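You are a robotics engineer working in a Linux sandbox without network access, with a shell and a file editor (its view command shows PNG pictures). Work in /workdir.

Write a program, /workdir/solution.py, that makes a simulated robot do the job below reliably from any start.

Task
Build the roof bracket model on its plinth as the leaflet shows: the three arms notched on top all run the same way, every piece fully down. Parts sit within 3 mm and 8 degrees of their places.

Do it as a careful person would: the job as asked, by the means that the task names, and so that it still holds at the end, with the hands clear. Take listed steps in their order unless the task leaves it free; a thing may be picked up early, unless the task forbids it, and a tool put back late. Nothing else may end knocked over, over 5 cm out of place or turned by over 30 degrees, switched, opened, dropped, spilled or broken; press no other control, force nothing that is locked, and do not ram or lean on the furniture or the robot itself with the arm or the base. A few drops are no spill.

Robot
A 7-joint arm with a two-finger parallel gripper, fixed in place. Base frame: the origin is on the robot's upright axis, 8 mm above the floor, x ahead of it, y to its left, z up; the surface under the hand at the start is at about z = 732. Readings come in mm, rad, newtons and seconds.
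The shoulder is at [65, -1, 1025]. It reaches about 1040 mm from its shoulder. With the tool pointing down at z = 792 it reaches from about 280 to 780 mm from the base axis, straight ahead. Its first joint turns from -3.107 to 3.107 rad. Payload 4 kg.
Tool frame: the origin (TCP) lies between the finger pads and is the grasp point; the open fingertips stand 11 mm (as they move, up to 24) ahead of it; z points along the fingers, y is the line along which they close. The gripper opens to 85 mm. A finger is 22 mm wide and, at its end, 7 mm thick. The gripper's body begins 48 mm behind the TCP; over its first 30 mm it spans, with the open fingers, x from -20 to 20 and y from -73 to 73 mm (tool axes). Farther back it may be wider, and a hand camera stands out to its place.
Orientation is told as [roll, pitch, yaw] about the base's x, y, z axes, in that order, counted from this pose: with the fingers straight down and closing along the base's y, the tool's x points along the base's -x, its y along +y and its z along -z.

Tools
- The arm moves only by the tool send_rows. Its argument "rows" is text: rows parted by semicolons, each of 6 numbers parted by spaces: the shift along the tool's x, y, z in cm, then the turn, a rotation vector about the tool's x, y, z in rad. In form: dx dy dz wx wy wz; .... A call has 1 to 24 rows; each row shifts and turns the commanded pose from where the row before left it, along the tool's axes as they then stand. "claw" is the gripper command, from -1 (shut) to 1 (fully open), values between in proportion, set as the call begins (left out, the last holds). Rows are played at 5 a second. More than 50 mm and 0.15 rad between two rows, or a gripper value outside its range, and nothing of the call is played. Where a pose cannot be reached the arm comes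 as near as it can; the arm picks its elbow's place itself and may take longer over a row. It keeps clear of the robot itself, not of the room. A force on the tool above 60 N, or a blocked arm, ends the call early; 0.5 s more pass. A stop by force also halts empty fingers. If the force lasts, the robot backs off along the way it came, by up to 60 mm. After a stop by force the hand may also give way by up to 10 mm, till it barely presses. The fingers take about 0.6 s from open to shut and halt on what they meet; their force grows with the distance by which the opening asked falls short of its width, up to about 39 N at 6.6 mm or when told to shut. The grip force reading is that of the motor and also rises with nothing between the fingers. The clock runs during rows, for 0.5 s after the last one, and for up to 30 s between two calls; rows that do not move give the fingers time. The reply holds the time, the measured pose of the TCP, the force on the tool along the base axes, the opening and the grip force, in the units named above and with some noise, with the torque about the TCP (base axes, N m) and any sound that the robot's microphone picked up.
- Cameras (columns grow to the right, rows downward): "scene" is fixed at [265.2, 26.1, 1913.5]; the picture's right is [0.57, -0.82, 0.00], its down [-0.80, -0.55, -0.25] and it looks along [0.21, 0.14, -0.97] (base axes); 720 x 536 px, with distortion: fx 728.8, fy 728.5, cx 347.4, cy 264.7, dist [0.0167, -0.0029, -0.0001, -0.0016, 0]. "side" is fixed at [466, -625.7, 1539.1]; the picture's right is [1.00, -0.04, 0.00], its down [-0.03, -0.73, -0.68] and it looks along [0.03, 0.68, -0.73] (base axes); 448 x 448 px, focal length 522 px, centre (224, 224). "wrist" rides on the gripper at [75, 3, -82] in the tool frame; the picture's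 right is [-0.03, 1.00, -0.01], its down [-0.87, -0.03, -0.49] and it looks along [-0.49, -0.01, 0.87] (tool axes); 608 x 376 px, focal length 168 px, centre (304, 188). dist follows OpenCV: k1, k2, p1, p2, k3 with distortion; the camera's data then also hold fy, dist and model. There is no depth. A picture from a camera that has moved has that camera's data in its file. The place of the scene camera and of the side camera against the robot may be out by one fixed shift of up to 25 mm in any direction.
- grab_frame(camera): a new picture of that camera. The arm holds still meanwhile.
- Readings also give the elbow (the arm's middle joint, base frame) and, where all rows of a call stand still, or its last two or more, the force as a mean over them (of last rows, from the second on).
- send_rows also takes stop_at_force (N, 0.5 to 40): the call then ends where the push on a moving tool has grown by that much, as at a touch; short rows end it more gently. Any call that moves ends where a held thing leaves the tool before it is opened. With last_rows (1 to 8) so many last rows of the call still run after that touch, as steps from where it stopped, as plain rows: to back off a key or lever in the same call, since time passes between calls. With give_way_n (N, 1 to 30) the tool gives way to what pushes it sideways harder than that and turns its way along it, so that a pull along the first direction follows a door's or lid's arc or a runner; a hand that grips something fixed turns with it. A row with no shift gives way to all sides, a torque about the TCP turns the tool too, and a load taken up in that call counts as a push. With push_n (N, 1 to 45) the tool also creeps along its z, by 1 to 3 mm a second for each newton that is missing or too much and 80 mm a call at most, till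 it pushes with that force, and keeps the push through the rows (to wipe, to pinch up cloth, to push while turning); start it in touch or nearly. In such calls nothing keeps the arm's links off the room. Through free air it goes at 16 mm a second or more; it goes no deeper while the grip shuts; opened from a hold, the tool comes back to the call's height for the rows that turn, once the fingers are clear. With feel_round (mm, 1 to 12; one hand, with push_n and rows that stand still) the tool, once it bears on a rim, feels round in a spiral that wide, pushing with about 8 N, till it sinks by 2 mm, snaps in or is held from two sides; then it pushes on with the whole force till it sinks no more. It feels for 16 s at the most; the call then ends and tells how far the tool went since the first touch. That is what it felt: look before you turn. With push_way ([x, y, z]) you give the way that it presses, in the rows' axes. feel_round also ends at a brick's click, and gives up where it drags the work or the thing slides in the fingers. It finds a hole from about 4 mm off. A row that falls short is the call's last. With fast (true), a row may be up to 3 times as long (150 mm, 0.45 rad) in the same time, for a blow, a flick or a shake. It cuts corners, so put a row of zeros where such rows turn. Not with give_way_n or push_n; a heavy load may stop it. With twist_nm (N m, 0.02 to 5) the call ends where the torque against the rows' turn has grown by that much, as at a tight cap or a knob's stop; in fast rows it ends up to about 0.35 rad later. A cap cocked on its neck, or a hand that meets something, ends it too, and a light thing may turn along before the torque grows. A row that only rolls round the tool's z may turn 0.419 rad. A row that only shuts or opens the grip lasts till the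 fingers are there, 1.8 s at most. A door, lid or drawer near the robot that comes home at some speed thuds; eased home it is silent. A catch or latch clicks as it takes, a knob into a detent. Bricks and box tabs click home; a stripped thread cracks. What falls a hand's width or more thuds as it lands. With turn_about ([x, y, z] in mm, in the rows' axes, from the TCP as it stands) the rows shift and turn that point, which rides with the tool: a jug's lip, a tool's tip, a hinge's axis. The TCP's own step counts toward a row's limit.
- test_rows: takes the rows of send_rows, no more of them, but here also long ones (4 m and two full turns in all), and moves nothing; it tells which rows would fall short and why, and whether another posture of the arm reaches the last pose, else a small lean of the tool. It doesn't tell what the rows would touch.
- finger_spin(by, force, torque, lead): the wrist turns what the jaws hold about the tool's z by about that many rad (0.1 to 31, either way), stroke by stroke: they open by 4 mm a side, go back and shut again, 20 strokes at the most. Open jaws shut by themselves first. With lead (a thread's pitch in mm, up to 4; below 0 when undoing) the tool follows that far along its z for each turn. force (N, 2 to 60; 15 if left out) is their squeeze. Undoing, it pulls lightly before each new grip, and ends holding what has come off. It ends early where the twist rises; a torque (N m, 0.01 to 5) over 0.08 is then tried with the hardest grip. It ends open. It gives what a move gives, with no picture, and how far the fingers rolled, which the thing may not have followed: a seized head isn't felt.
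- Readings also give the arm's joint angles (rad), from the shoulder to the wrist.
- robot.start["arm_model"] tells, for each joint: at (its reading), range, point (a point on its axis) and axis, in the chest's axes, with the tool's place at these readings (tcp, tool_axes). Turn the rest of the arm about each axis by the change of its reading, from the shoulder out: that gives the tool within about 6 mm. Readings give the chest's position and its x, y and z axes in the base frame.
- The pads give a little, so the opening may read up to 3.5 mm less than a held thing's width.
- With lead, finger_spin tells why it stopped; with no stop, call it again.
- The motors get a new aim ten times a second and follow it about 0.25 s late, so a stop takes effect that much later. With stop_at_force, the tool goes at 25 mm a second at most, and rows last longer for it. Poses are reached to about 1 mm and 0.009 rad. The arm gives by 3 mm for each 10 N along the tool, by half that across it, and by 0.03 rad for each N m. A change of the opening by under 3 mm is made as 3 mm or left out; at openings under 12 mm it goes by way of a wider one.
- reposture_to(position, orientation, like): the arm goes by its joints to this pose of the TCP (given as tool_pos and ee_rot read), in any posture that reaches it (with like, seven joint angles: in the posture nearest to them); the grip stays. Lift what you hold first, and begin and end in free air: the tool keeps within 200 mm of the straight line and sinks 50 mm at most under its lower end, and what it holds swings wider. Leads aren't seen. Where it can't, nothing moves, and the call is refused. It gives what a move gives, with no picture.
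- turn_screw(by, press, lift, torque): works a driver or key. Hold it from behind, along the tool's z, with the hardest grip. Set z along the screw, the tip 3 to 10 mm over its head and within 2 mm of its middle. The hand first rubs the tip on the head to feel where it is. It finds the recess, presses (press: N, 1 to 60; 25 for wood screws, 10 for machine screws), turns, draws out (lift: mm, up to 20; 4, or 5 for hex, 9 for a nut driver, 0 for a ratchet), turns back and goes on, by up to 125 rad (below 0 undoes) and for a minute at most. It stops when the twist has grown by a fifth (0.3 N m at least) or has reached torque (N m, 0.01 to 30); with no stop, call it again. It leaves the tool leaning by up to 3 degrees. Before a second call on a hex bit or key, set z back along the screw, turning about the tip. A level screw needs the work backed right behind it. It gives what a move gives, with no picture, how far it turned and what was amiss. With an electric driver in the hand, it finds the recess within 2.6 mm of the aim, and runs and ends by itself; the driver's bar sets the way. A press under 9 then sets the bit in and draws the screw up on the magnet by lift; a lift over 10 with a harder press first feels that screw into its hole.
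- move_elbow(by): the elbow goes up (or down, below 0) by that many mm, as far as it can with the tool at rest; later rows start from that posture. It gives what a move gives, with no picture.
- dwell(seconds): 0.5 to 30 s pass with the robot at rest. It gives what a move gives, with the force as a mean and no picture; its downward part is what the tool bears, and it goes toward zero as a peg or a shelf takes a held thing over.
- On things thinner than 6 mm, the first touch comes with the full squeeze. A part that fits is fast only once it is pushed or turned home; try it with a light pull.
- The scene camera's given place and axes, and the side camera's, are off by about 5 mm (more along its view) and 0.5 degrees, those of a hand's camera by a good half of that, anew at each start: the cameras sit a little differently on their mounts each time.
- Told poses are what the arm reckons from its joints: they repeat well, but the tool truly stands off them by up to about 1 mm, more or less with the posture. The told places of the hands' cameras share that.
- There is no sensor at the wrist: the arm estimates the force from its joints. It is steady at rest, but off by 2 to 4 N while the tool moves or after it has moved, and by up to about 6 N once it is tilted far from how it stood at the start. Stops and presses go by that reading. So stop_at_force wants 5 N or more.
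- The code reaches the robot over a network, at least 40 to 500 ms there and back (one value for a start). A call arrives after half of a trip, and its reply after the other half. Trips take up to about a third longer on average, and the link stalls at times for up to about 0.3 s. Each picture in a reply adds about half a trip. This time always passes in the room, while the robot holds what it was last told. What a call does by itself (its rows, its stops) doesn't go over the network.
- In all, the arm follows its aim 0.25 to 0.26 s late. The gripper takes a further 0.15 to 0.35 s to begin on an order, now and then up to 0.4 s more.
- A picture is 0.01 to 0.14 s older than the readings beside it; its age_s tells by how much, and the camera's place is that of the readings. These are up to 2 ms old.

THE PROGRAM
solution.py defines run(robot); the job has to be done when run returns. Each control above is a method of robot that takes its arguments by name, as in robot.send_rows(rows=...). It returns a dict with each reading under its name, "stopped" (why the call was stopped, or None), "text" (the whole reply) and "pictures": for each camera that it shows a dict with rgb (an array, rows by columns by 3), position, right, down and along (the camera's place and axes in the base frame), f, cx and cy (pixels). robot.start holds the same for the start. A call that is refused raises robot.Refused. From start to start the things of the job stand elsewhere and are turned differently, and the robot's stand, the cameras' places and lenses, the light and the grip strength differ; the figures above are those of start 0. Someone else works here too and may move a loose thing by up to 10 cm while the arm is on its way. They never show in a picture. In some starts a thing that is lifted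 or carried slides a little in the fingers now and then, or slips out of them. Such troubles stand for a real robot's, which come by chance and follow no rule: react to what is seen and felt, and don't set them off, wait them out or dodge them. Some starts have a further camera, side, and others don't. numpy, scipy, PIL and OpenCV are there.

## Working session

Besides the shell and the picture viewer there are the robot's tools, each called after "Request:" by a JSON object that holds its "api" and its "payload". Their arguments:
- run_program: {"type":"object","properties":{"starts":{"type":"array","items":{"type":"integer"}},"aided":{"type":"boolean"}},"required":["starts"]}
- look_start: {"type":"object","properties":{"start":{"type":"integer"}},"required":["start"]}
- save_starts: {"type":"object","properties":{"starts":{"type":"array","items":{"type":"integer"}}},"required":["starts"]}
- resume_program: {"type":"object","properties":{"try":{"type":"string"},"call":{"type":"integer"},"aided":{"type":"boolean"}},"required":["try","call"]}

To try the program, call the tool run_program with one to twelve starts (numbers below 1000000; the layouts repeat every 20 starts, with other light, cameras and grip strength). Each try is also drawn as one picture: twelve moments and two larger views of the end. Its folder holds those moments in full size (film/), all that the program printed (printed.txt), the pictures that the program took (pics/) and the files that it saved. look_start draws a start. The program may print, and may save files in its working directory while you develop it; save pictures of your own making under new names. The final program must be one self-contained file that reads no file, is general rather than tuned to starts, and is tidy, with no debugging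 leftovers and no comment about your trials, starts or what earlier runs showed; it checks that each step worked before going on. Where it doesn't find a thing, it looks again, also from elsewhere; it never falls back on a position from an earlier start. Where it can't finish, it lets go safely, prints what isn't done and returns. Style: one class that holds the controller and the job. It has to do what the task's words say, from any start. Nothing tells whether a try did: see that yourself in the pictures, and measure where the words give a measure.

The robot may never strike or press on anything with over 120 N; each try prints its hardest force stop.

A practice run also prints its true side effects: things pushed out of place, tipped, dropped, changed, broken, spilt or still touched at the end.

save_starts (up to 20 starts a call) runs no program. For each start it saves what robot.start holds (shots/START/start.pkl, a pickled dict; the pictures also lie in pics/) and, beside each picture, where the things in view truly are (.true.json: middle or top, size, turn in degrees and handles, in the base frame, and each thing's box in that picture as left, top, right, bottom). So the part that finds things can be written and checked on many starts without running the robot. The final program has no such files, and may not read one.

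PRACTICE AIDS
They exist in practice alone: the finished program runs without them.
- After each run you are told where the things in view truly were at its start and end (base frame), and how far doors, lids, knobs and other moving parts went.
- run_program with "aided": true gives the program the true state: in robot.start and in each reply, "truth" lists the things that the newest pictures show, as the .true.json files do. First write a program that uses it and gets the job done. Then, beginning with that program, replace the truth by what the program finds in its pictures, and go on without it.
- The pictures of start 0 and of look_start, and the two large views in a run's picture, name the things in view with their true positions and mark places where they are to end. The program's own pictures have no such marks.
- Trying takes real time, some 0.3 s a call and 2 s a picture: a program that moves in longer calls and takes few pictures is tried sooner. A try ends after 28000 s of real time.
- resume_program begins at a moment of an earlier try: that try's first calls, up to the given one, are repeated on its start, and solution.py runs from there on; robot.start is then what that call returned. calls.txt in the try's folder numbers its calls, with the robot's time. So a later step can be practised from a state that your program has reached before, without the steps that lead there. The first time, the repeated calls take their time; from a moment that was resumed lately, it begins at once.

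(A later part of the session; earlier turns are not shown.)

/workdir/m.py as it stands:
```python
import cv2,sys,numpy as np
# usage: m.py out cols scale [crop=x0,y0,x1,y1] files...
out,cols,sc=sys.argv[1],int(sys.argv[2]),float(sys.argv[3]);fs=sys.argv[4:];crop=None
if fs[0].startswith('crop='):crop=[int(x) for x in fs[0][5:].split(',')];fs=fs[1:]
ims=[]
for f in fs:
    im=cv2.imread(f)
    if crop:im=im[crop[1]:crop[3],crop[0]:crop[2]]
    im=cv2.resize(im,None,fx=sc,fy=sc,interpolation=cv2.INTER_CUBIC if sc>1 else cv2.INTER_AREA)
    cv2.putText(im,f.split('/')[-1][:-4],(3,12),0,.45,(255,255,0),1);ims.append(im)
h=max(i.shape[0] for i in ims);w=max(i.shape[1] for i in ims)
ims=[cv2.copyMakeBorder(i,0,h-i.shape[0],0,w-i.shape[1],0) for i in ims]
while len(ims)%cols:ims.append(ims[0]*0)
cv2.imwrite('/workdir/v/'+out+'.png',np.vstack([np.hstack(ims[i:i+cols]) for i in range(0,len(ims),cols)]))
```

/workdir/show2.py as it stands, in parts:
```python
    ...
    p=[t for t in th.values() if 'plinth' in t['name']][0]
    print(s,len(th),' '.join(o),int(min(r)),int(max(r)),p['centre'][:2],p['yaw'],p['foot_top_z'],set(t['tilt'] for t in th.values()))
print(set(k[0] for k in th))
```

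Request:
{"api": "run_program", "payload": {"starts": [2,11], "aided": true}}

```text
start 2: the program ran to its end; ended at 256 s after 158 calls; force stops 0; side effects: none; picture: runs/008_start2/film.png
truly, at the start (base frame, mm): stone plinth middle [474.0, 36.0, 757.0], turned 118.0 degrees; model column middle [373.0, 340.0, 769.0], turned -98.0 degrees; large cap block middle [706.0, 97.0, 752.0], turned -49.0 degrees; lower short arm middle [620.0, 273.0, 753.0], turned -165.0 degrees; upper short arm middle [530.0, -448.0, 753.0], turned 95.0 degrees; small bearing block middle [286.0, 353.0, 747.0], turned -104.0 degrees; small bearing block middle [328.0, 255.0, 747.0], turned -177.0 degrees; small bearing block middle [514.0, 459.0, 747.0], turned 32.0 degrees; small bearing block middle [637.0, 426.0, 747.0], turned 167.0 degrees; lower long arm middle [453.0, 530.0, 753.0], turned -169.0 degrees; upper long arm middle [491.0, 299.0, 753.0], turned 15.0 degrees; small bearing block middle [706.0, -385.0, 747.0], turned 146.0 degrees; small bearing block middle [485.0, -120.0, 747.0], turned -115.0 degrees; small bearing block middle [701.0, -23.0, 747.0], turned 150.0 degrees; small bearing block middle [754.0, -432.0, 747.0], turned 153.0 degrees; lower roof beam middle [598.0, -362.0, 750.0], turned -96.0 degrees
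truly, at the end (base frame, mm): stone plinth middle [474.0, 36.0, 757.0], turned 118.0 degrees; model column middle [373.0, 340.0, 769.0], turned -98.0 degrees; large cap block middle [706.0, 97.0, 752.0], turned -49.0 degrees; lower short arm middle [620.0, 273.0, 753.0], turned -165.0 degrees; upper short arm middle [530.0, -448.0, 753.0], turned 95.0 degrees; small bearing block middle [286.0, 353.0, 747.0], turned -104.0 degrees; small bearing block middle [328.0, 255.0, 747.0], turned -177.0 degrees; small bearing block middle [514.0, 459.0, 747.0], turned 32.0 degrees; small bearing block middle [637.0, 426.0, 747.0], turned 167.0 degrees; lower long arm middle [453.0, 530.0, 753.0], turned -169.0 degrees; upper long arm middle [491.0, 299.0, 753.0], turned 15.0 degrees; small bearing block middle [706.0, -385.0, 747.0], turned 146.0 degrees; small bearing block middle [485.0, -120.0, 747.0], turned -115.0 degrees; small bearing block middle [701.0, -23.0, 747.0], turned 150.0 degrees; small bearing block middle [754.0, -432.0, 747.0], turned 153.0 degrees; lower roof beam middle [598.0, -362.0, 750.0], turned -96.0 degrees

start 11: the program ran to its end; ended at 223 s after 143 calls; force stops 0; side effects: none; picture: runs/008_start11/film.png
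truly, at the start (base frame, mm): stone plinth middle [530.0, 271.0, 758.0], turned -53.0 degrees; model column middle [439.0, 98.0, 770.0], turned -2.0 degrees; large cap block middle [109.0, 545.0, 753.0], turned 50.0 degrees; lower short arm middle [348.0, 485.0, 754.0], turned -155.0 degrees; upper short arm middle [609.0, 167.0, 754.0], turned 65.0 degrees; small bearing block middle [180.0, 337.0, 748.0], turned 42.0 degrees; small bearing block middle [456.0, 550.0, 748.0], turned -129.0 degrees; small bearing block middle [498.0, -66.0, 748.0], turned 168.0 degrees; small bearing block middle [256.0, 402.0, 748.0], turned 173.0 degrees; lower long arm middle [209.0, 682.0, 754.0], turned -6.0 degrees; upper long arm middle [374.0, 167.0, 754.0], turned 17.0 degrees; small bearing block middle [593.0, -173.0, 748.0], turned 121.0 degrees; small bearing block middle [646.0, 123.0, 748.0], turned -135.0 degrees; small bearing block middle [545.0, 55.0, 748.0], turned 20.0 degrees; small bearing block middle [698.0, 186.0, 748.0], turned 15.0 degrees; lower roof beam middle [640.0, -6.0, 751.0], turned -131.0 degrees
truly, at the end (base frame, mm): stone plinth middle [530.0, 271.0, 758.0], turned -53.0 degrees; model column middle [439.0, 98.0, 770.0], turned -2.0 degrees; large cap block middle [109.0, 545.0, 753.0], turned 50.0 degrees; lower short arm middle [348.0, 485.0, 754.0], turned -155.0 degrees; upper short arm middle [609.0, 167.0, 754.0], turned 65.0 degrees; small bearing block middle [180.0, 337.0, 748.0], turned 42.0 degrees; small bearing block middle [456.0, 550.0, 748.0], turned -129.0 degrees; small bearing block middle [498.0, -66.0, 748.0], turned 168.0 degrees; small bearing block middle [256.0, 402.0, 748.0], turned 173.0 degrees; lower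 long arm middle [209.0, 682.0, 754.0], turned -6.0 degrees; upper long arm middle [374.0, 167.0, 754.0], turned 17.0 degrees; small bearing block middle [593.0, -173.0, 748.0], turned 121.0 degrees; small bearing block middle [646.0, 123.0, 748.0], turned -135.0 degrees; small bearing block middle [545.0, 55.0, 748.0], turned 20.0 degrees; small bearing block middle [698.0, 186.0, 748.0], turned 15.0 degrees; lower roof beam middle [640.0, -6.0, 751.0], turned -131.0 degrees
```

```bash
cd /workdir; awk 'NR%4==0' runs/008_start2/log.txt; D=runs/008_start2; python3 m.py a 3 1.7 crop=154,30,454,260 $D/x_stoneplinth0_{2,3}.png $D/x_modelcolumn0_1.png $D/x_largecapblock0_1.png $D/x_smallbearingblock0_{0,1}.png $D/x_uppershortarm0_1.png $D/x_lowershortarm0_1.png runs/008_start11/x_smallbearingblock0_0.png
```

```text
stoneplinth0 [0.07, 0.54, -0.04, 1.94, 0.04, 0.66, -0.86]
modelcolumn0 [0.84, 0.61, -0.03, 1.69, 0.02, 0.85, -2.24]
largecapblock0 [0.18, 1.06, 0.02, 0.84, -0.02, 1.24, -2.21]
smallbearingblock0 [0.96, 0.62, -0.12, 1.88, 0.12, 0.65, -2.34]
smallbearingblock2 [0.74, 1.06, -0.19, 0.9, 0.18, 1.2, -2.31]
uppershortarm0 [-0.8, 1.05, -0.15, 0.86, 0.14, 1.24, -2.28]
lowershortarm0 [0.32, 1.01, -0.38, 1.01, 0.35, 1.18, -2.41]
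lowerlongarm0 [0.77, 1.15, -0.6, 0.78, 0.56, 1.34, -2.46]
upperlongarm0 [0.36, 0.83, -0.48, 1.47, 0.44, 0.95, -2.56]
lowerroofbeam0 [-0.72, 1.09, -0.43, 0.86, 0.4, 1.25, -2.41]
```

View /workdir/v/a.png

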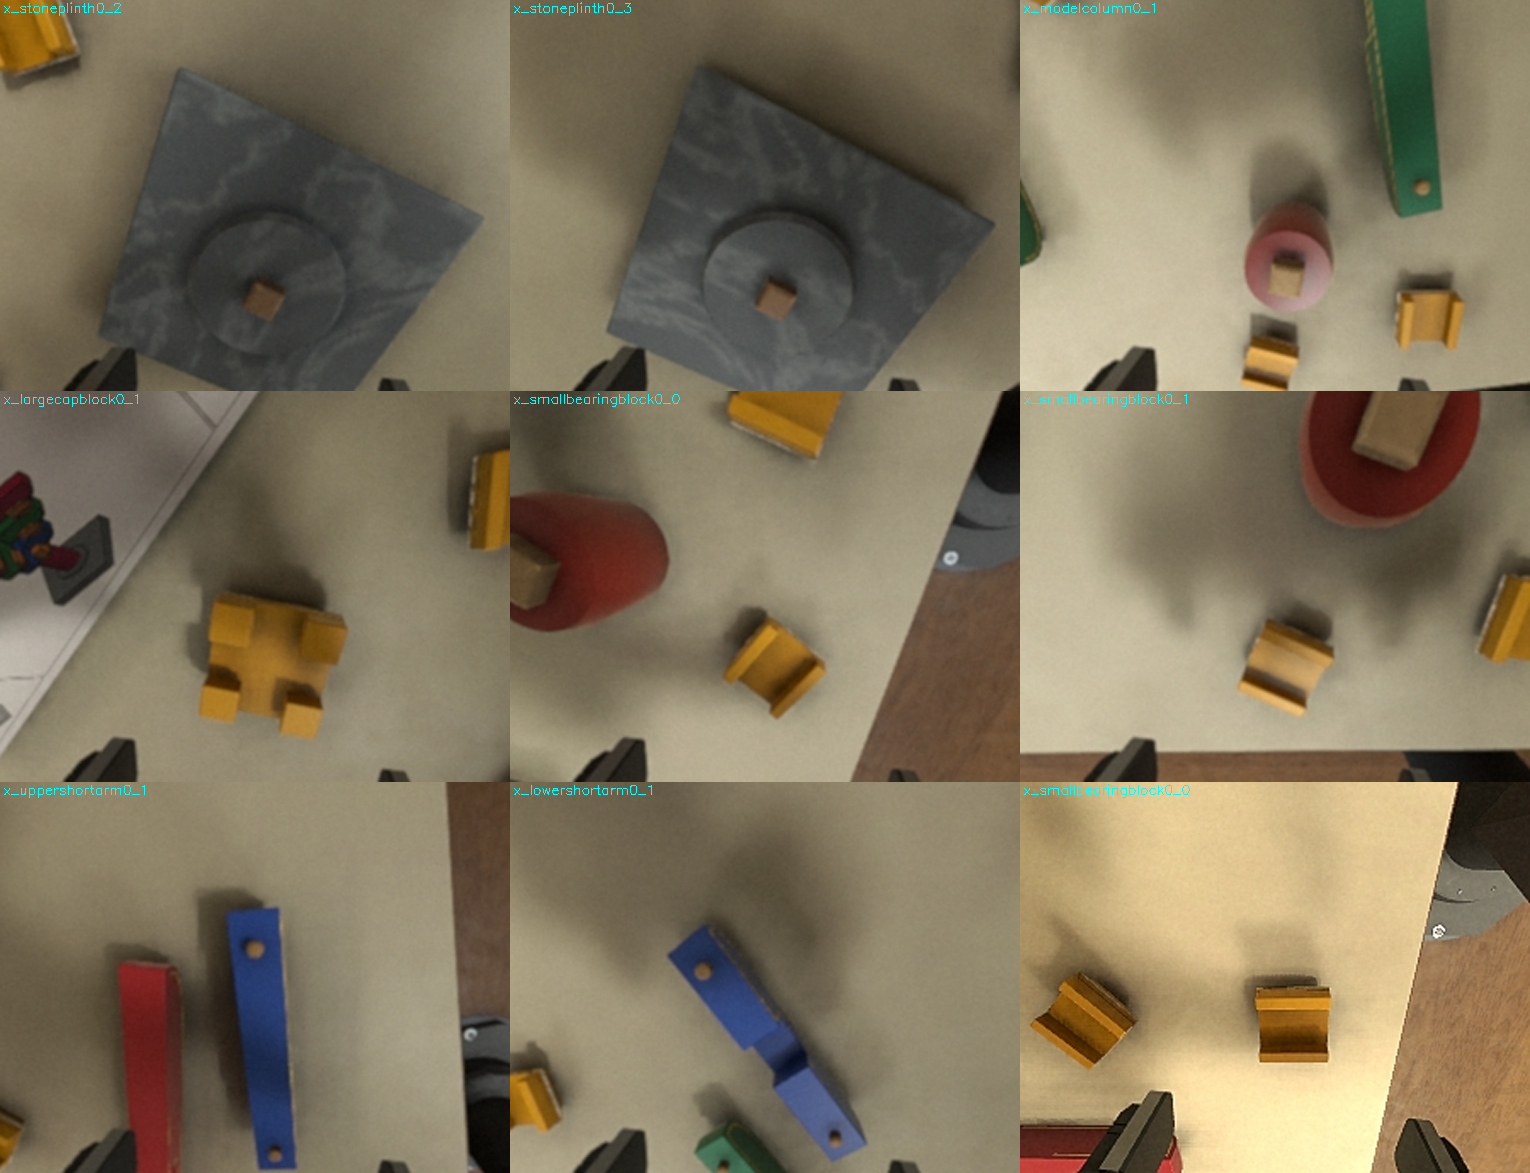

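```bash
cd /workdir; cat > vis0.py <<'E'
import numpy as np, cv2, pickle
from types import SimpleNamespace as NS
from scipy.spatial import ConvexHull
from scipy.spatial.transform import Rotation as Ro
def rot(v): return Ro.from_rotvec(v).as_matrix()
def Rz(a): return rot([0,0,a])
def T(p,R=np.eye(3)):
    M=np.eye(4);M[:3,:3]=R;M[:3,3]=p;return M
def ap(M,P): return P@M[:3,:3].T+M[:3,3]
inv=np.linalg.inv
def box(x0,x1,y0,y1,z0,z1): return np.array([[x,y,z] for x in(x0,x1) for y in(y0,y1) for z in(z0,z1)],float)
def sq(*lv): return np.array([[a*h,b*h,z] for h,z in lv for a in(-1,1) for b in(-1,1)],float)
def lathe(lv,n=32,x=0): return np.array([[x+r*np.cos(a),r*np.sin(a),z] for r,z in lv for a in np.arange(n)*2*np.pi/n])
def prism(xz,h): return np.array([[x,y,z] for x,z in xz for y in(-h,h)],float)
def shape(solids,step=1.5):
    V=np.vstack(solids);planes=[];E=[];base=0
    for k,v in enumerate(solids):
        h=ConvexHull(v);planes.append(np.unique(h.equations.round(6),axis=0))
        for i,(tri,nb) in enumerate(zip(h.simplices,h.neighbors)):
            for c in range(3):
                j=nb[c];n1,n2=h.equations[i,:3],h.equations[j,:3]
                if j>i and n1@n2<.9999:
                    a,b=np.delete(tri,c);L=np.linalg.norm(v[a]-v[b]);n=max(1,int(round(L/step)))
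                    E+=[(base+a,base+b,(t+.5)/n,k,*n1,*n2) for t in range(n)]
        base+=len(v)
    E=np.array(E);a,b=E[:,0].astype(int),E[:,1].astype(int);t=E[:,2:3];n1,n2=E[:,4:7],E[:,7:10]
    P=V[a]*(1-t)+V[b]*t;tan=V[b]-V[a];tan/=np.linalg.norm(tan,axis=1)[:,None]
    out=n1+n2;out/=np.linalg.norm(out,axis=1)[:,None];side=np.cross(tan,out)
    keep=np.ones(len(P),bool)
    for ang in np.linspace(-2,2,6):
        Q=P+.3*(np.cos(ang)*out+np.sin(ang)*side)
        for k,pl in enumerate(planes): keep&=~(((Q@pl[:,:3].T+pl[:,3]).max(1)<0)&(E[:,3]!=k))
    return NS(solids=solids,planes=planes,P=P[keep],tan=tan[keep],n1=n1[keep],n2=n2[keep],out=out[keep],sharp=((n1*n2).sum(1)<.8)[keep],a=a[keep],b=b[keep],t=t[keep],own=E[keep,3])
def hidden(planes,P,eye):
    h=np.zeros(len(P),bool)
    for pl in planes:
        d0=P@pl[:,:3].T+pl[:,3];d1=pl[:,:3]@eye+pl[:,3]
        with np.errstate(all='ignore'): t=d0/(d0-d1)
        lo=np.where(d0>0,np.where(d1<0,t,2),0).max(1);hi=np.where((d0<=0)&(d1>0),t,1).min(1)
        h|=lo<hi
    return h
def cam(p):
    R=Ro.from_matrix(np.c_[p['right'],p['down'],p['along']]).as_matrix();return T(p['position'],R)
def proj(p,X):
    x=X[:,:2]/X[:,2:]
    if 'dist' in p:
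        k1,k2,p1,p2,k3=p['dist'];r=(x*x).sum(1);u,v=x.T;g=1+k1*r+k2*r*r+k3*r**3
        x=np.c_[u*g+2*p1*u*v+p2*(r+2*u*u),v*g+p1*(r+2*v*v)+2*p2*u*v]
    return x*[p['f'],p.get('fy',p['f'])]+[p['cx']-.5,p['cy']-.5]
def fingers(w):
    tip=np.interp(w,[0,20,40,60,85],[24,23.5,22,18.5,11])
    S=[box(-11.5,11.5,s*w/2,s*(w/2+9),tip-40,tip+1) for s in(-1,1)]+[box(-20,20,s*(w/2-3),s*(w/2+40),-70,tip-38) for s in(-1,1)]+[box(-38,38,-45,45,-200,-48)]
    return [np.unique(ConvexHull(v).equations.round(6),axis=0) for v in S]
def visible(sh,M,C,occ=()):
    eye=ap(inv(M),C[None,:3,3])[0];v=eye-sh.P;f1=(v*sh.n1).sum(1)>0;f2=(v*sh.n2).sum(1)>0
    i=np.flatnonzero((f1^f2)|(f1&f2&sh.sharp));Q=sh.P[i]+.1*sh.out[i]
    h=hidden(sh.planes,Q,eye)
    for pl,O in occ: h|=hidden(pl,ap(inv(O)@M,Q),ap(inv(O),C[None,:3,3])[0])
    return i[~h],(f1^f2)[i[~h]]
def feat(p,blur=.6):
    im=p['rgb'].astype(np.float32);return cv2.GaussianBlur(im-.6*im.mean(2,keepdims=True),(0,0),blur)
def search(F,uv,n,R):
    s=np.arange(-R-1,R+1.01,.5);tn=n[:,::-1]*[1,-1];prof=0
    for o in(-.8,0,.8):
        g=(uv[:,None]+s[None,:,None]*n[:,None]+o*tn[:,None]).astype(np.float32)
        prof=prof+cv2.remap(F,g[...,0],g[...,1],cv2.INTER_CUBIC,borderMode=cv2.BORDER_REPLICATE)/3
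    m=np.linalg.norm(prof[:,2:]-prof[:,:-2],axis=2);s=s[2:-2];c=m[:,1:-1]
    pk=(c>=m[:,:-2])&(c>m[:,2:]);sc=pk*c*np.exp(-.5*(s/(.7*R))**2);k=sc.argmax(1);r=np.arange(len(k))
    a,b,d=m[r,k],m[r,k+1],m[r,k+2]
    return s[k]+.25*(a-d)/np.minimum(a-2*b+d,-1e-6),b*pk[r,k]
def fit(fn,x,sig,views,Rs=(6,4,3,2,2,1.5,1.5),draw=None):
    """fn(x)-> list of (view idx, shape key, solids, M, C)"""
    x0=x.copy();x=x.copy()
    for R in Rs:
        obs=[];shs={}
        for vi,key,sol,M,C in fn(x):
            p=views[vi]
            if key not in shs: shs[key]=shape(sol)
            sh=shs[key]
            if 'F' not in p:p['F']=feat(p)
            i,sil=visible(sh,M,C,[(fingers(p['width']),p['pose'])]);A=inv(C)@M
            X=ap(A,sh.P[i]);uv=proj(p,X);tn=proj(p,ap(A,sh.P[i]+.1*sh.tan[i]))-uv;n=tn[:,::-1]*[1,-1]/np.linalg.norm(tn,axis=1)[:,None]
            H,W=p['rgb'].shape[:2];ok=(uv.min(1)>4)&(uv[:,0]<W-5)&(uv[:,1]<H-5)&(X[:,2]>20);i,uv,n,sil=i[ok],uv[ok],n[ok],sil[ok]
            if len(i): d,m=search(p['F'],uv,n,R)
            else: d=m=np.zeros(0)
            d=np.where(m>0,d,0)
            obs.append((sh,i,uv+d[:,None]*n,n,np.clip(m/6,0,1)**2*np.where(sil,1,.4),uv))
        def res(x):
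            r=[]
            for (vi,key,sol,M,C),(sh,i,q,n,w,_) in zip(fn(x),obs):
                V=np.vstack(sol);P=V[sh.a[i]]*(1-sh.t[i])+V[sh.b[i]]*sh.t[i]
                r.append(((proj(views[vi],ap(inv(C)@M,P))-q)*n).sum(1))
            return np.concatenate(r)
        r=res(x);J=np.array([(res(x+1e-4*sig*e)-r)/1e-4 for e in np.eye(len(x))]).T;w0=np.concatenate([o[4] for o in obs]);d=np.zeros(len(x))
        for it in range(6):
            w=w0/(1+((r+J@d)/(.3*R))**2)**2;Hs=(J.T*w)@J+np.eye(len(x))
            d=-np.linalg.solve(Hs,(J.T*w)@r+(x-x0)/sig)
        x=x+d*sig
    if draw:
        tiles=[]
        for (vi,*_),o in zip(fn(x),obs):
            if len(o[5])<5: continue
            c=(o[5].min(0)+o[5].max(0))/2;k=300/(np.ptp(o[5],axis=0).max()+16);A=np.array([[k,0,150-k*c[0]],[0,k,150-k*c[1]]])
            im=cv2.warpAffine(views[vi]['rgb'][...,::-1],A,(300,300),flags=cv2.INTER_CUBIC)
            for u in o[5]: cv2.circle(im,tuple(np.round((A@[*u,1])*16).astype(int)),10,(255,255,0),-1,cv2.LINE_AA,4)
            tiles.append(im)
        tiles=tiles[:20]
        while len(tiles)%5:tiles.append(tiles[0]*0)
        cv2.imwrite('v/'+draw+'.png',np.vstack([np.hstack(tiles[i:i+5]) for i in range(0,len(tiles),5)]))
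    return x,np.sqrt(np.diag(inv(Hs)))*sig,np.median(abs(r[w0>.2]))
G=dict(bf=11.5,bm=13,bmz=4.5,bz1=9,bz2=14,bz3=22,be=11.3,bo=16,bl=16,bw=16,
 cf=20,cm=22.5,cmz=6.5,cz1=13,cz2=20,cz3=32,ce=11.3,co=27,cw=27,
 kr0=22,kr=22,kz1=38,kr2=21,kz2=48,kr3=18.5,kz3=56,kt=6,ktz=63.5,kt2=5,ktz2=65,
 ah=28,aw=10,an=11.2,anz=14,sl=62,sp=50,pr=2.8,pz=34,pr2=1.8,pz2=35,ax0=26,ax1=16,az1=1.5,ax2=8,az2=5,ax3=2.5,az3=11,az4=18,ll=94,lp=82,rl=124,
 pw=70,pz1=24,dr=33,dz=32,pt=6,ptz=40.5,pt2=5,ptz2=42)
def solids(kind,g):
    g=NS(**g)
    if 'small' in kind: return [sq((g.bf,0),(g.bm,g.bmz)),sq((g.bm,g.bmz),(g.bw,g.bz1),(g.bw,g.bz2))]+[box(-g.bl,g.bl,s*g.be,s*g.bo,g.bz2,g.bz3) for s in(-1,1)]
    if 'cap' in kind: return [sq((g.cf,0),(g.cm,g.cmz)),sq((g.cm,g.cmz),(g.cw,g.cz1),(g.cw,g.cz2))]+[box(t*g.ce,t*g.co,s*g.ce,s*g.co,g.cz2,g.cz3) for s in(-1,1) for t in(-1,1)]
    if 'column' in kind: return [lathe([(g.kr0,0),(g.kr,g.kz1),(g.kr2,g.kz2),(g.kr3,g.kz3)]),sq((g.kt,g.kz3+.01),(g.kt,g.ktz),(g.kt2,g.ktz2))]
    if 'plinth' in kind: return [sq((g.pw,0),(g.pw,g.pz1)),lathe([(g.dr,g.pz1),(g.dr,g.dz)]),sq((g.pt,g.dz),(g.pt,g.ptz),(g.pt2,g.ptz2))]
    L,p=(g.sl,g.sp) if 'short' in kind else (g.ll,g.lp) if 'long' in kind else (g.rl,0)
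    prof=[(g.an,0),(g.an,g.ah),(L,g.ah)]+([(L,g.az4),(L-g.ax3,g.az3),(L-g.ax2,g.az2),(L-g.ax1,g.az1),(L-g.ax0,0)] if p or 1 else [(L,0)])
    S=[prism([(s*x,z) for x,z in prof],g.aw) for s in(-1,1)]+[box(-g.an,g.an,-g.aw,g.aw,*((0,g.anz) if 'lower' in kind else (g.ah-g.anz,g.ah)))]
    if p:S+=[lathe([(g.pr,g.ah),(g.pr,g.pz),(g.pr2,g.pz2)],12,s*p) for s in(-1,1)]
    return S
E
cat > geo1.py <<'E'
from vis0 import *
import sys
pics=pickle.load(open('runs/007_start3/pics.pkl','rb'));s=1.0766
for kind,h,keys in [('smallbearingblock',36,[k for k in G if k[0]=='b' and k not in('bw','bmz')]),('modelcolumn',62.5,[k for k in G if k[0]=='k' and k not in('kr','kz2')]),('uppershortarm',38,'ah aw an anz sp pr pz pr2 ax0 az1 az2 az3 az4'.split())]:
    V=[p for p in pics if p['tag'].startswith(kind+'_s')]
    def fn(x):
        g=dict(G);g.update(zip(keys,x[9+3*len(V):]));sol=[v*s for v in solids(kind,g)]
        H=T([0,0,h],np.diag([-1.,1,-1]))@T(x[3:6],rot(x[6:9]))
        return [(i,kind,sol,T(x[9+3*i:12+3*i])@p['pose']@H,T(x[:3])@cam(p)) for i,p in enumerate(V)]
    x=np.r_[np.zeros(9+3*len(V)),[G[k] for k in keys]]
    if 'small' in kind:
        p=V[1];hsv=cv2.cvtColor(p['rgb'],cv2.COLOR_RGB2HSV);n,l,st,ce=cv2.connectedComponentsWithStats(cv2.morphologyEx(((hsv[...,1]>150)&(hsv[...,0]>12)&(hsv[...,0]<30)).astype('u1'),cv2.MORPH_CLOSE,np.ones((15,15))));c=ce[1+st[1:,4].argmax()]
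        X=ap(inv(cam(p))@fn(x)[1][3],np.array([[0,0,8.]]));d=(proj(p,X)[0]-c)*X[0,2]/p['f'];off=cam(p)[:3,:2]@d;print(off)
    x[:3]=off
    x,sd,r=fit(fn,x,np.r_[[10]*3,[1]*3,[.01]*3,[.1]*3*len(V),[1e-3]*len(keys)],V,(30,30,20,20,12,12,8))
    off=x[:3]
    x,sd,r=fit(fn,x,np.r_[[10]*3,[1]*3,[.02]*3,[.5]*3*len(V),[1]*len(keys)],V,(8,8,6,6,4,4,3,3),draw='g'+kind[0])
    print(kind,r,x[:9].round(2),{k:round(float(v),2) for k,v in zip(keys,x[-len(keys):])})
im=np.vstack([cv2.imread(f'v/g{k}.png')[:300] for k in 'smu']);cv2.imwrite('v/a.png',im)
E
python3 geo1.py
```

```text
[0.8957527  4.09239744 0.96158194]
smallbearingblock 0.2698258161544927 [ 1.88  4.18 -4.72 -0.5  -0.15  0.17 -0.01  0.   -0.  ] {'bf': 11.47, 'bm': 12.71, 'bz1': 8.47, 'bz2': 13.01, 'bz3': 21.73, 'be': 10.68, 'bo': 15.7, 'bl': 15.71}
modelcolumn 0.17074172198775478 [ 2.2   3.9  -3.62 -0.16 -0.42 -1.05 -0.01 -0.01  0.01] {'kr0': 22.05, 'kz1': 41.93, 'kr2': 21.03, 'kr3': 19.38, 'kz3': 55.19, 'kt': 6.98, 'ktz': 64.5, 'kt2': 5.12, 'ktz2': 65.16}
uppershortarm 0.43461220711469084 [-0.87  3.83 -4.61 -1.67  1.45  1.63 -0.01 -0.   -0.  ] {'ah': 27.89, 'aw': 9.85, 'an': 11.42, 'anz': 13.51, 'sp': 48.05, 'pr': 3.05, 'pz': 33.8, 'pr2': 1.48, 'ax0': 25.82, 'az1': 1.74, 'az2': 4.75, 'az3': 10.49, 'az4': 17.09}
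```

View /workdir/v/a.png

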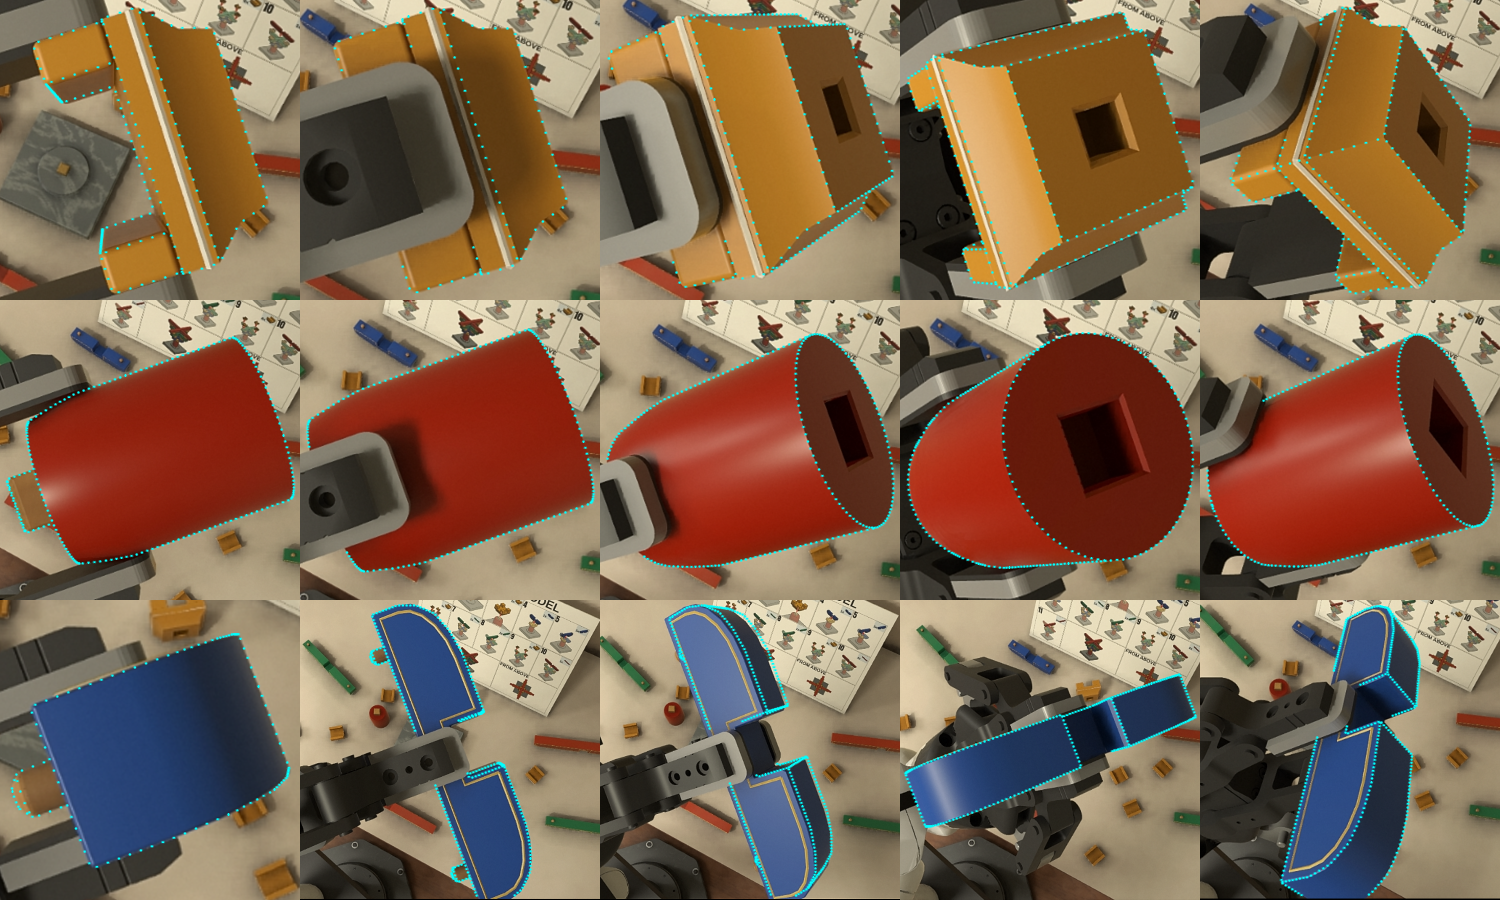

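```bash
cd /workdir; cat >> vis0.py <<'E'
G.update(bf=11.5,bm=12.7,bz1=8.5,bz2=13,bz3=21.8,be=10.7,bo=15.8,bl=15.8,kz1=42,kr3=19.4,kz3=55,kt=7,ktz=63.7,kt2=5.5,an=11.2,sp=48,pr=3,pz=33.8,pr2=1.6,az1=1.7,az2=4.8,az3=10.5,az4=17,lp=80,ce=10.7,pt=7,pt2=5.5)
E
cat > geo2.py <<'E'
from vis0 import *
import sys
for run,s in(('008_start2',258.3/248),('008_start11',252/248)):
    pics=pickle.load(open(f'runs/{run}/pics.pkl','rb'))
    th=pics[0]['truth'];tz=th[0]['foot_top_z'][0]
    tags=list(dict.fromkeys(p['tag'].split('_')[0] for p in pics));P0=[]
    for t in tags:
        o=[q for q in th if q['name'].replace(' ','')==t[:-1]][int(t[-1])];P0+=[*o['centre'][:2],np.radians(o['yaw'])]
    keys='bz3 be bo bl cf cz1 cz2 cz3 ce co cw kz3 kr3 kt ah aw an anz sl sp lp ll pr pw pz1 dr dz pt ptz ptz2'.split()
    n=len(P0)
    def fn(x):
        g=dict(G);g.update(zip(keys,x[7+n:]));o=[];sol={t:[v*s for v in solids(t,g)] for t in tags}
        for i,p in enumerate(pics):
            t=p['tag'].split('_')[0];j=7+3*tags.index(t);e=x[7+n+len(keys)+3*i:][:3]
            o.append((i,t,sol[t],T([x[j],x[j+1],x[6]],Rz(x[j+2])),T(e)@cam(p)@T(x[:3],rot(x[3:6]))))
        return o
    x=np.r_[np.zeros(6),tz,P0,[G[k] for k in keys],np.zeros(3*len(pics))]
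    sg=lambda a,b:np.r_[[3]*3,[.005]*3,.5,[2,2,.02]*len(tags),[a]*len(keys),[b]*3*len(pics)]
    x,sd,r=fit(fn,x,sg(.02,.01),pics,(8,6,4))
    x,sd,r=fit(fn,x,sg(2,.3),pics,(5,4,3,2,2,1.5),draw='a')
    print(run,r,x[:3].round(2),np.degrees(x[3:6]).round(2),x[6]-tz,{k:round(float(v),2) for k,v in zip(keys,x[7+n:])})
    print(((x[7:7+n]-P0).reshape(-1,3)*[1,1,57.3]).round(1).tolist());print(x[-3*len(pics):].reshape(-1,3).std(0))
E
time python3 geo2.py
```

```text
008_start2 0.20866332948206692 [-0.12 -0.46  2.95] [-0.    0.05  0.27] -0.0032605243804937345 {'bz3': 21.16, 'be': 10.57, 'bo': 15.73, 'bl': 15.59, 'cf': 20.0, 'cz1': 17.09, 'cz2': 18.43, 'cz3': 30.94, 'ce': 10.61, 'co': 26.75, 'cw': 27.35, 'kz3': 53.94, 'kr3': 19.46, 'kt': 7.13, 'ah': 26.95, 'aw': 9.77, 'an': 11.0, 'anz': 12.5, 'sl': 61.94, 'sp': 48.21, 'lp': 80.3, 'll': 94.14, 'pr': 2.91, 'pw': 69.87, 'pz1': 22.42, 'dr': 34.18, 'dz': 31.62, 'pt': 6.7, 'ptz': 40.83, 'ptz2': 43.21}
[[-0.5, -0.2, -0.9], [0.4, 0.1, -0.2], [-0.2, -0.2, -0.5], [0.3, -0.2, -0.3], [-0.6, 0.2, 0.0], [0.1, 0.5, -0.5], [-0.3, -0.3, -0.1], [-0.6, 0.1, -0.7], [-0.3, 0.2, -0.6], [-0.2, -0.0, -0.8]]
[0.12076857 0.0939742  0.12248323]
008_start11 0.18147508800029144 [-2.14 -1.01 -1.53] [ 0.25  0.27 -0.48] 0.020596046662717526 {'bz3': 21.06, 'be': 10.66, 'bo': 15.83, 'bl': 15.76, 'cf': 20.0, 'cz1': 13.86, 'cz2': 19.9, 'cz3': 31.55, 'ce': 10.69, 'co': 26.84, 'cw': 27.02, 'kz3': 54.63, 'kr3': 19.58, 'kt': 6.98, 'ah': 27.58, 'aw': 9.88, 'an': 10.72, 'anz': 13.39, 'sl': 62.09, 'sp': 48.19, 'lp': 80.18, 'll': 94.06, 'pr': 2.96, 'pw': 70.11, 'pz1': 22.5, 'dr': 34.2, 'dz': 31.6, 'pt': 6.81, 'ptz': 40.61, 'ptz2': 43.06}
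[[-0.4, 0.7, 0.3], [0.6, 0.7, 0.1], [-0.0, 0.3, -0.4], [-0.4, 0.6, -0.3], [0.3, 0.5, -0.1], [-0.0, 0.2, 0.5], [-0.7, 0.5, -0.5], [0.8, 0.9, 0.1], [0.4, 0.0, -0.5]]
[0.10320356 0.10263085 0.09290555]
real	0m26.902s
user	0m30.461s
sys	0m0.368s
```

View /workdir/v/a.png

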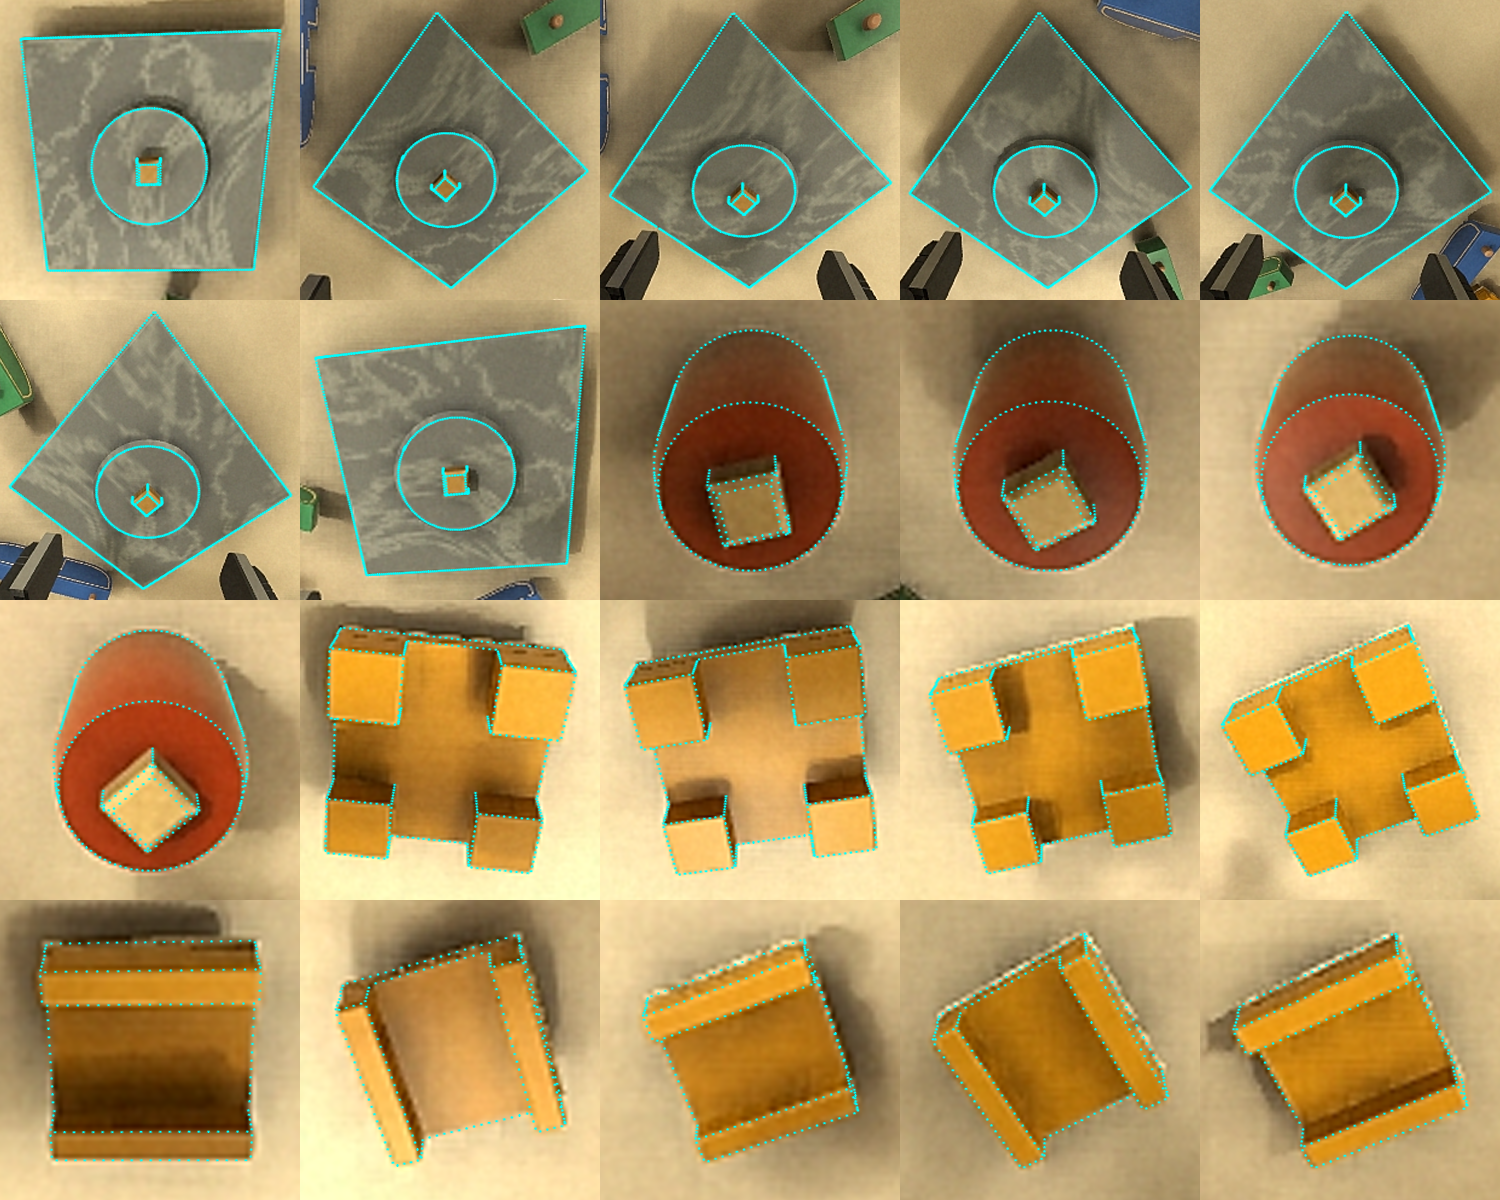

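```bash
cd /workdir
python3 m.py a 4 0.55 shots/{4,5,6,7,8,9,10,11,12,13,14,15,16,17,18,19}/pics/000_scene.png
```

```text
(no output)
```

View /workdir/v/a.png

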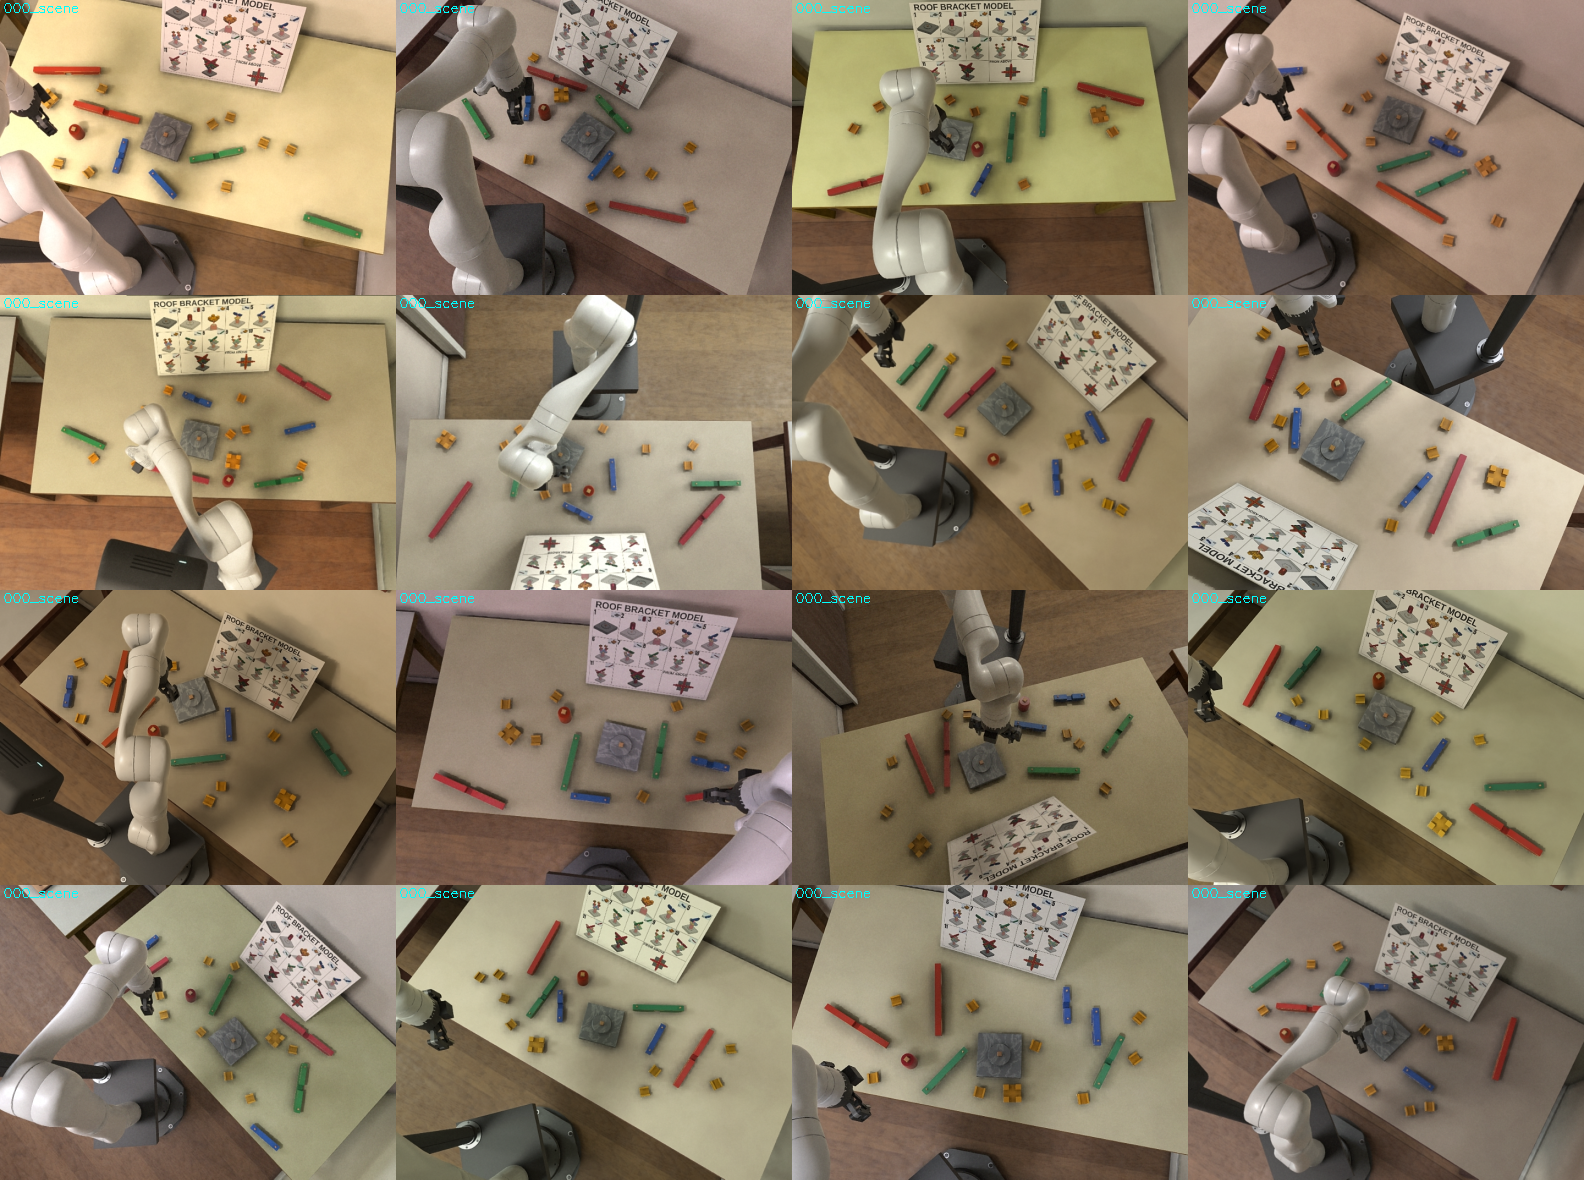

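```bash
cd /workdir; cat > geo3.py <<'E'
from vis0 import *
from scipy.optimize import least_squares
import json
def corners(x,tz):
    M=T([x[0],x[1],tz+x[6]],Rz(x[2])@rot([0,x[3],0]));return M,ap(M,np.array([[0,x[4]/2,x[5]],[0,-x[4]/2,x[5]],[0,-x[4]/2,0],[0,x[4]/2,0]]))
tiles=[]
for s,c in ((7,[(404,73),(582,129),(522,225),(358,167)]),(13,[(355,16),(622,48),(562,200),(345,172)]),(12,[(415,43),(590,130),(527,237),(371,152)]),(16,[(502,30),(656,160),(571,246),(434,131)]),(19,[(380,31),(571,89),(520,190),(341,134)])):
    d=pickle.load(open(f'shots/{s}/start.pkl','rb'));p=d['pictures']['scene'];tz=json.load(open(f'shots/{s}/pics/000_scene.true.json'))['things'][0]['foot_top_z'][0]
    x=least_squares(lambda x:np.r_[(proj(p,ap(inv(cam(p)),corners(x,tz)[1]))-c).ravel(),x[6]],[700,200,.5,.5,400,300,0]).x
    print(s,x.round(2))
    M,_=corners(x,tz);yy,zz=np.meshgrid(np.arange(220,-220,-1.),np.arange(320,-20,-1.))
    uv=proj(p,ap(inv(cam(p))@M,np.c_[0*yy.ravel(),yy.ravel(),zz.ravel()])).astype('f4').reshape(*yy.shape,2)
    tiles.append(cv2.remap(p['rgb'][...,::-1].copy(),uv[...,0],uv[...,1],cv2.INTER_CUBIC))
tiles.append(np.mean(tiles,0).astype('u1'))
cv2.imwrite('v/a.png',np.vstack([np.hstack(tiles[:3]),np.hstack(tiles[3:])]))
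# colour scatter
im=np.full((700,1400,3),255,'u1')
for s in range(20):
    d=pickle.load(open(f'shots/{s}/start.pkl','rb'))
    for cn in('scene','wrist'):
        p=d['pictures'][cn];th=json.load(open(f'shots/{s}/pics/000_{cn}.true.json'))['things'];rgb=p['rgb'].astype(float)
        ring=[];cols=[]
        for t in th:
            if 'box' not in t:continue
            l,u,r,b=t['box'];ring.append(rgb[max(u-5,0):b+5,max(l-5,0):r+5].reshape(-1,3))
            a=np.radians(t['yaw']);o=25 if 'arm' in t['name'] or 'beam' in t['name'] or 'plinth' in t['name'] else 0
            P=np.array([t['centre'],t['centre']+np.array([np.cos(a),np.sin(a),0])*o+[0,0,-12*('col' in t['name'])]]);uv=proj(p,ap(inv(cam(p)),P));
            if np.linalg.norm(uv[0]-[(l+r)/2,(u+b)/2])>12 or l<2 or u<2 or r>rgb.shape[1]-3 or b>rgb.shape[0]-3:continue
            x,y=np.round(np.array([(l+r)/2,(u+b)/2])+uv[1]-uv[0]).astype(int)
            if cn=='wrist' and y>190:continue
            cols.append((t['name'],np.median(rgb[y-2:y+3,x-2:x+3].reshape(-1,3),0)))
        tab=np.percentile(np.vstack(ring),70,0)
        for n,c in cols+[('table',tab)]:
            col=(0,140,255) if 'block' in n else (255,0,0) if 'short' in n else (0,160,0) if 'long' in n else (90,90,90) if 'plinth' in n else (200,200,0) if n=='table' else (0,0,220)
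            for k,v in enumerate((c,c/tab)):
                v=v/v.max();u=(v[0]-(v[1]+v[2])/2,(v[1]-v[2])*.866);cv2.circle(im,(int(350+700*k+340*u[0]),int(350-340*u[1])),2,col,-1)
for k in(0,1):
    for r in(.2,.4,.6,.8):cv2.circle(im,(350+700*k,350),int(340*r),(180,)*3)
    for a in np.radians(np.arange(0,360,15)):cv2.line(im,(350+700*k,350),(int(350+700*k+340*np.cos(a)),int(350-340*np.sin(a))),(210,)*3)
cv2.imwrite('v/b.png',im)
E
python3 geo3.py
```

```text
7 [739.47 242.59   0.75   1.26 381.05 227.31  -0.  ]
13 [ 8.0535e+02 -4.4070e+01 -2.0000e-02  5.0000e-01  4.3051e+02  3.1840e+02
  0.0000e+00]
12 [ 6.9520e+02  8.0970e+01  1.5000e-01  7.4000e-01  3.9077e+02  2.5693e+02
 -0.0000e+00]
16 [737.64 490.75   0.75   0.85 445.15 268.22   0.  ]
19 [719.89 459.64   0.78   1.14 432.64 243.1    0.  ]
```

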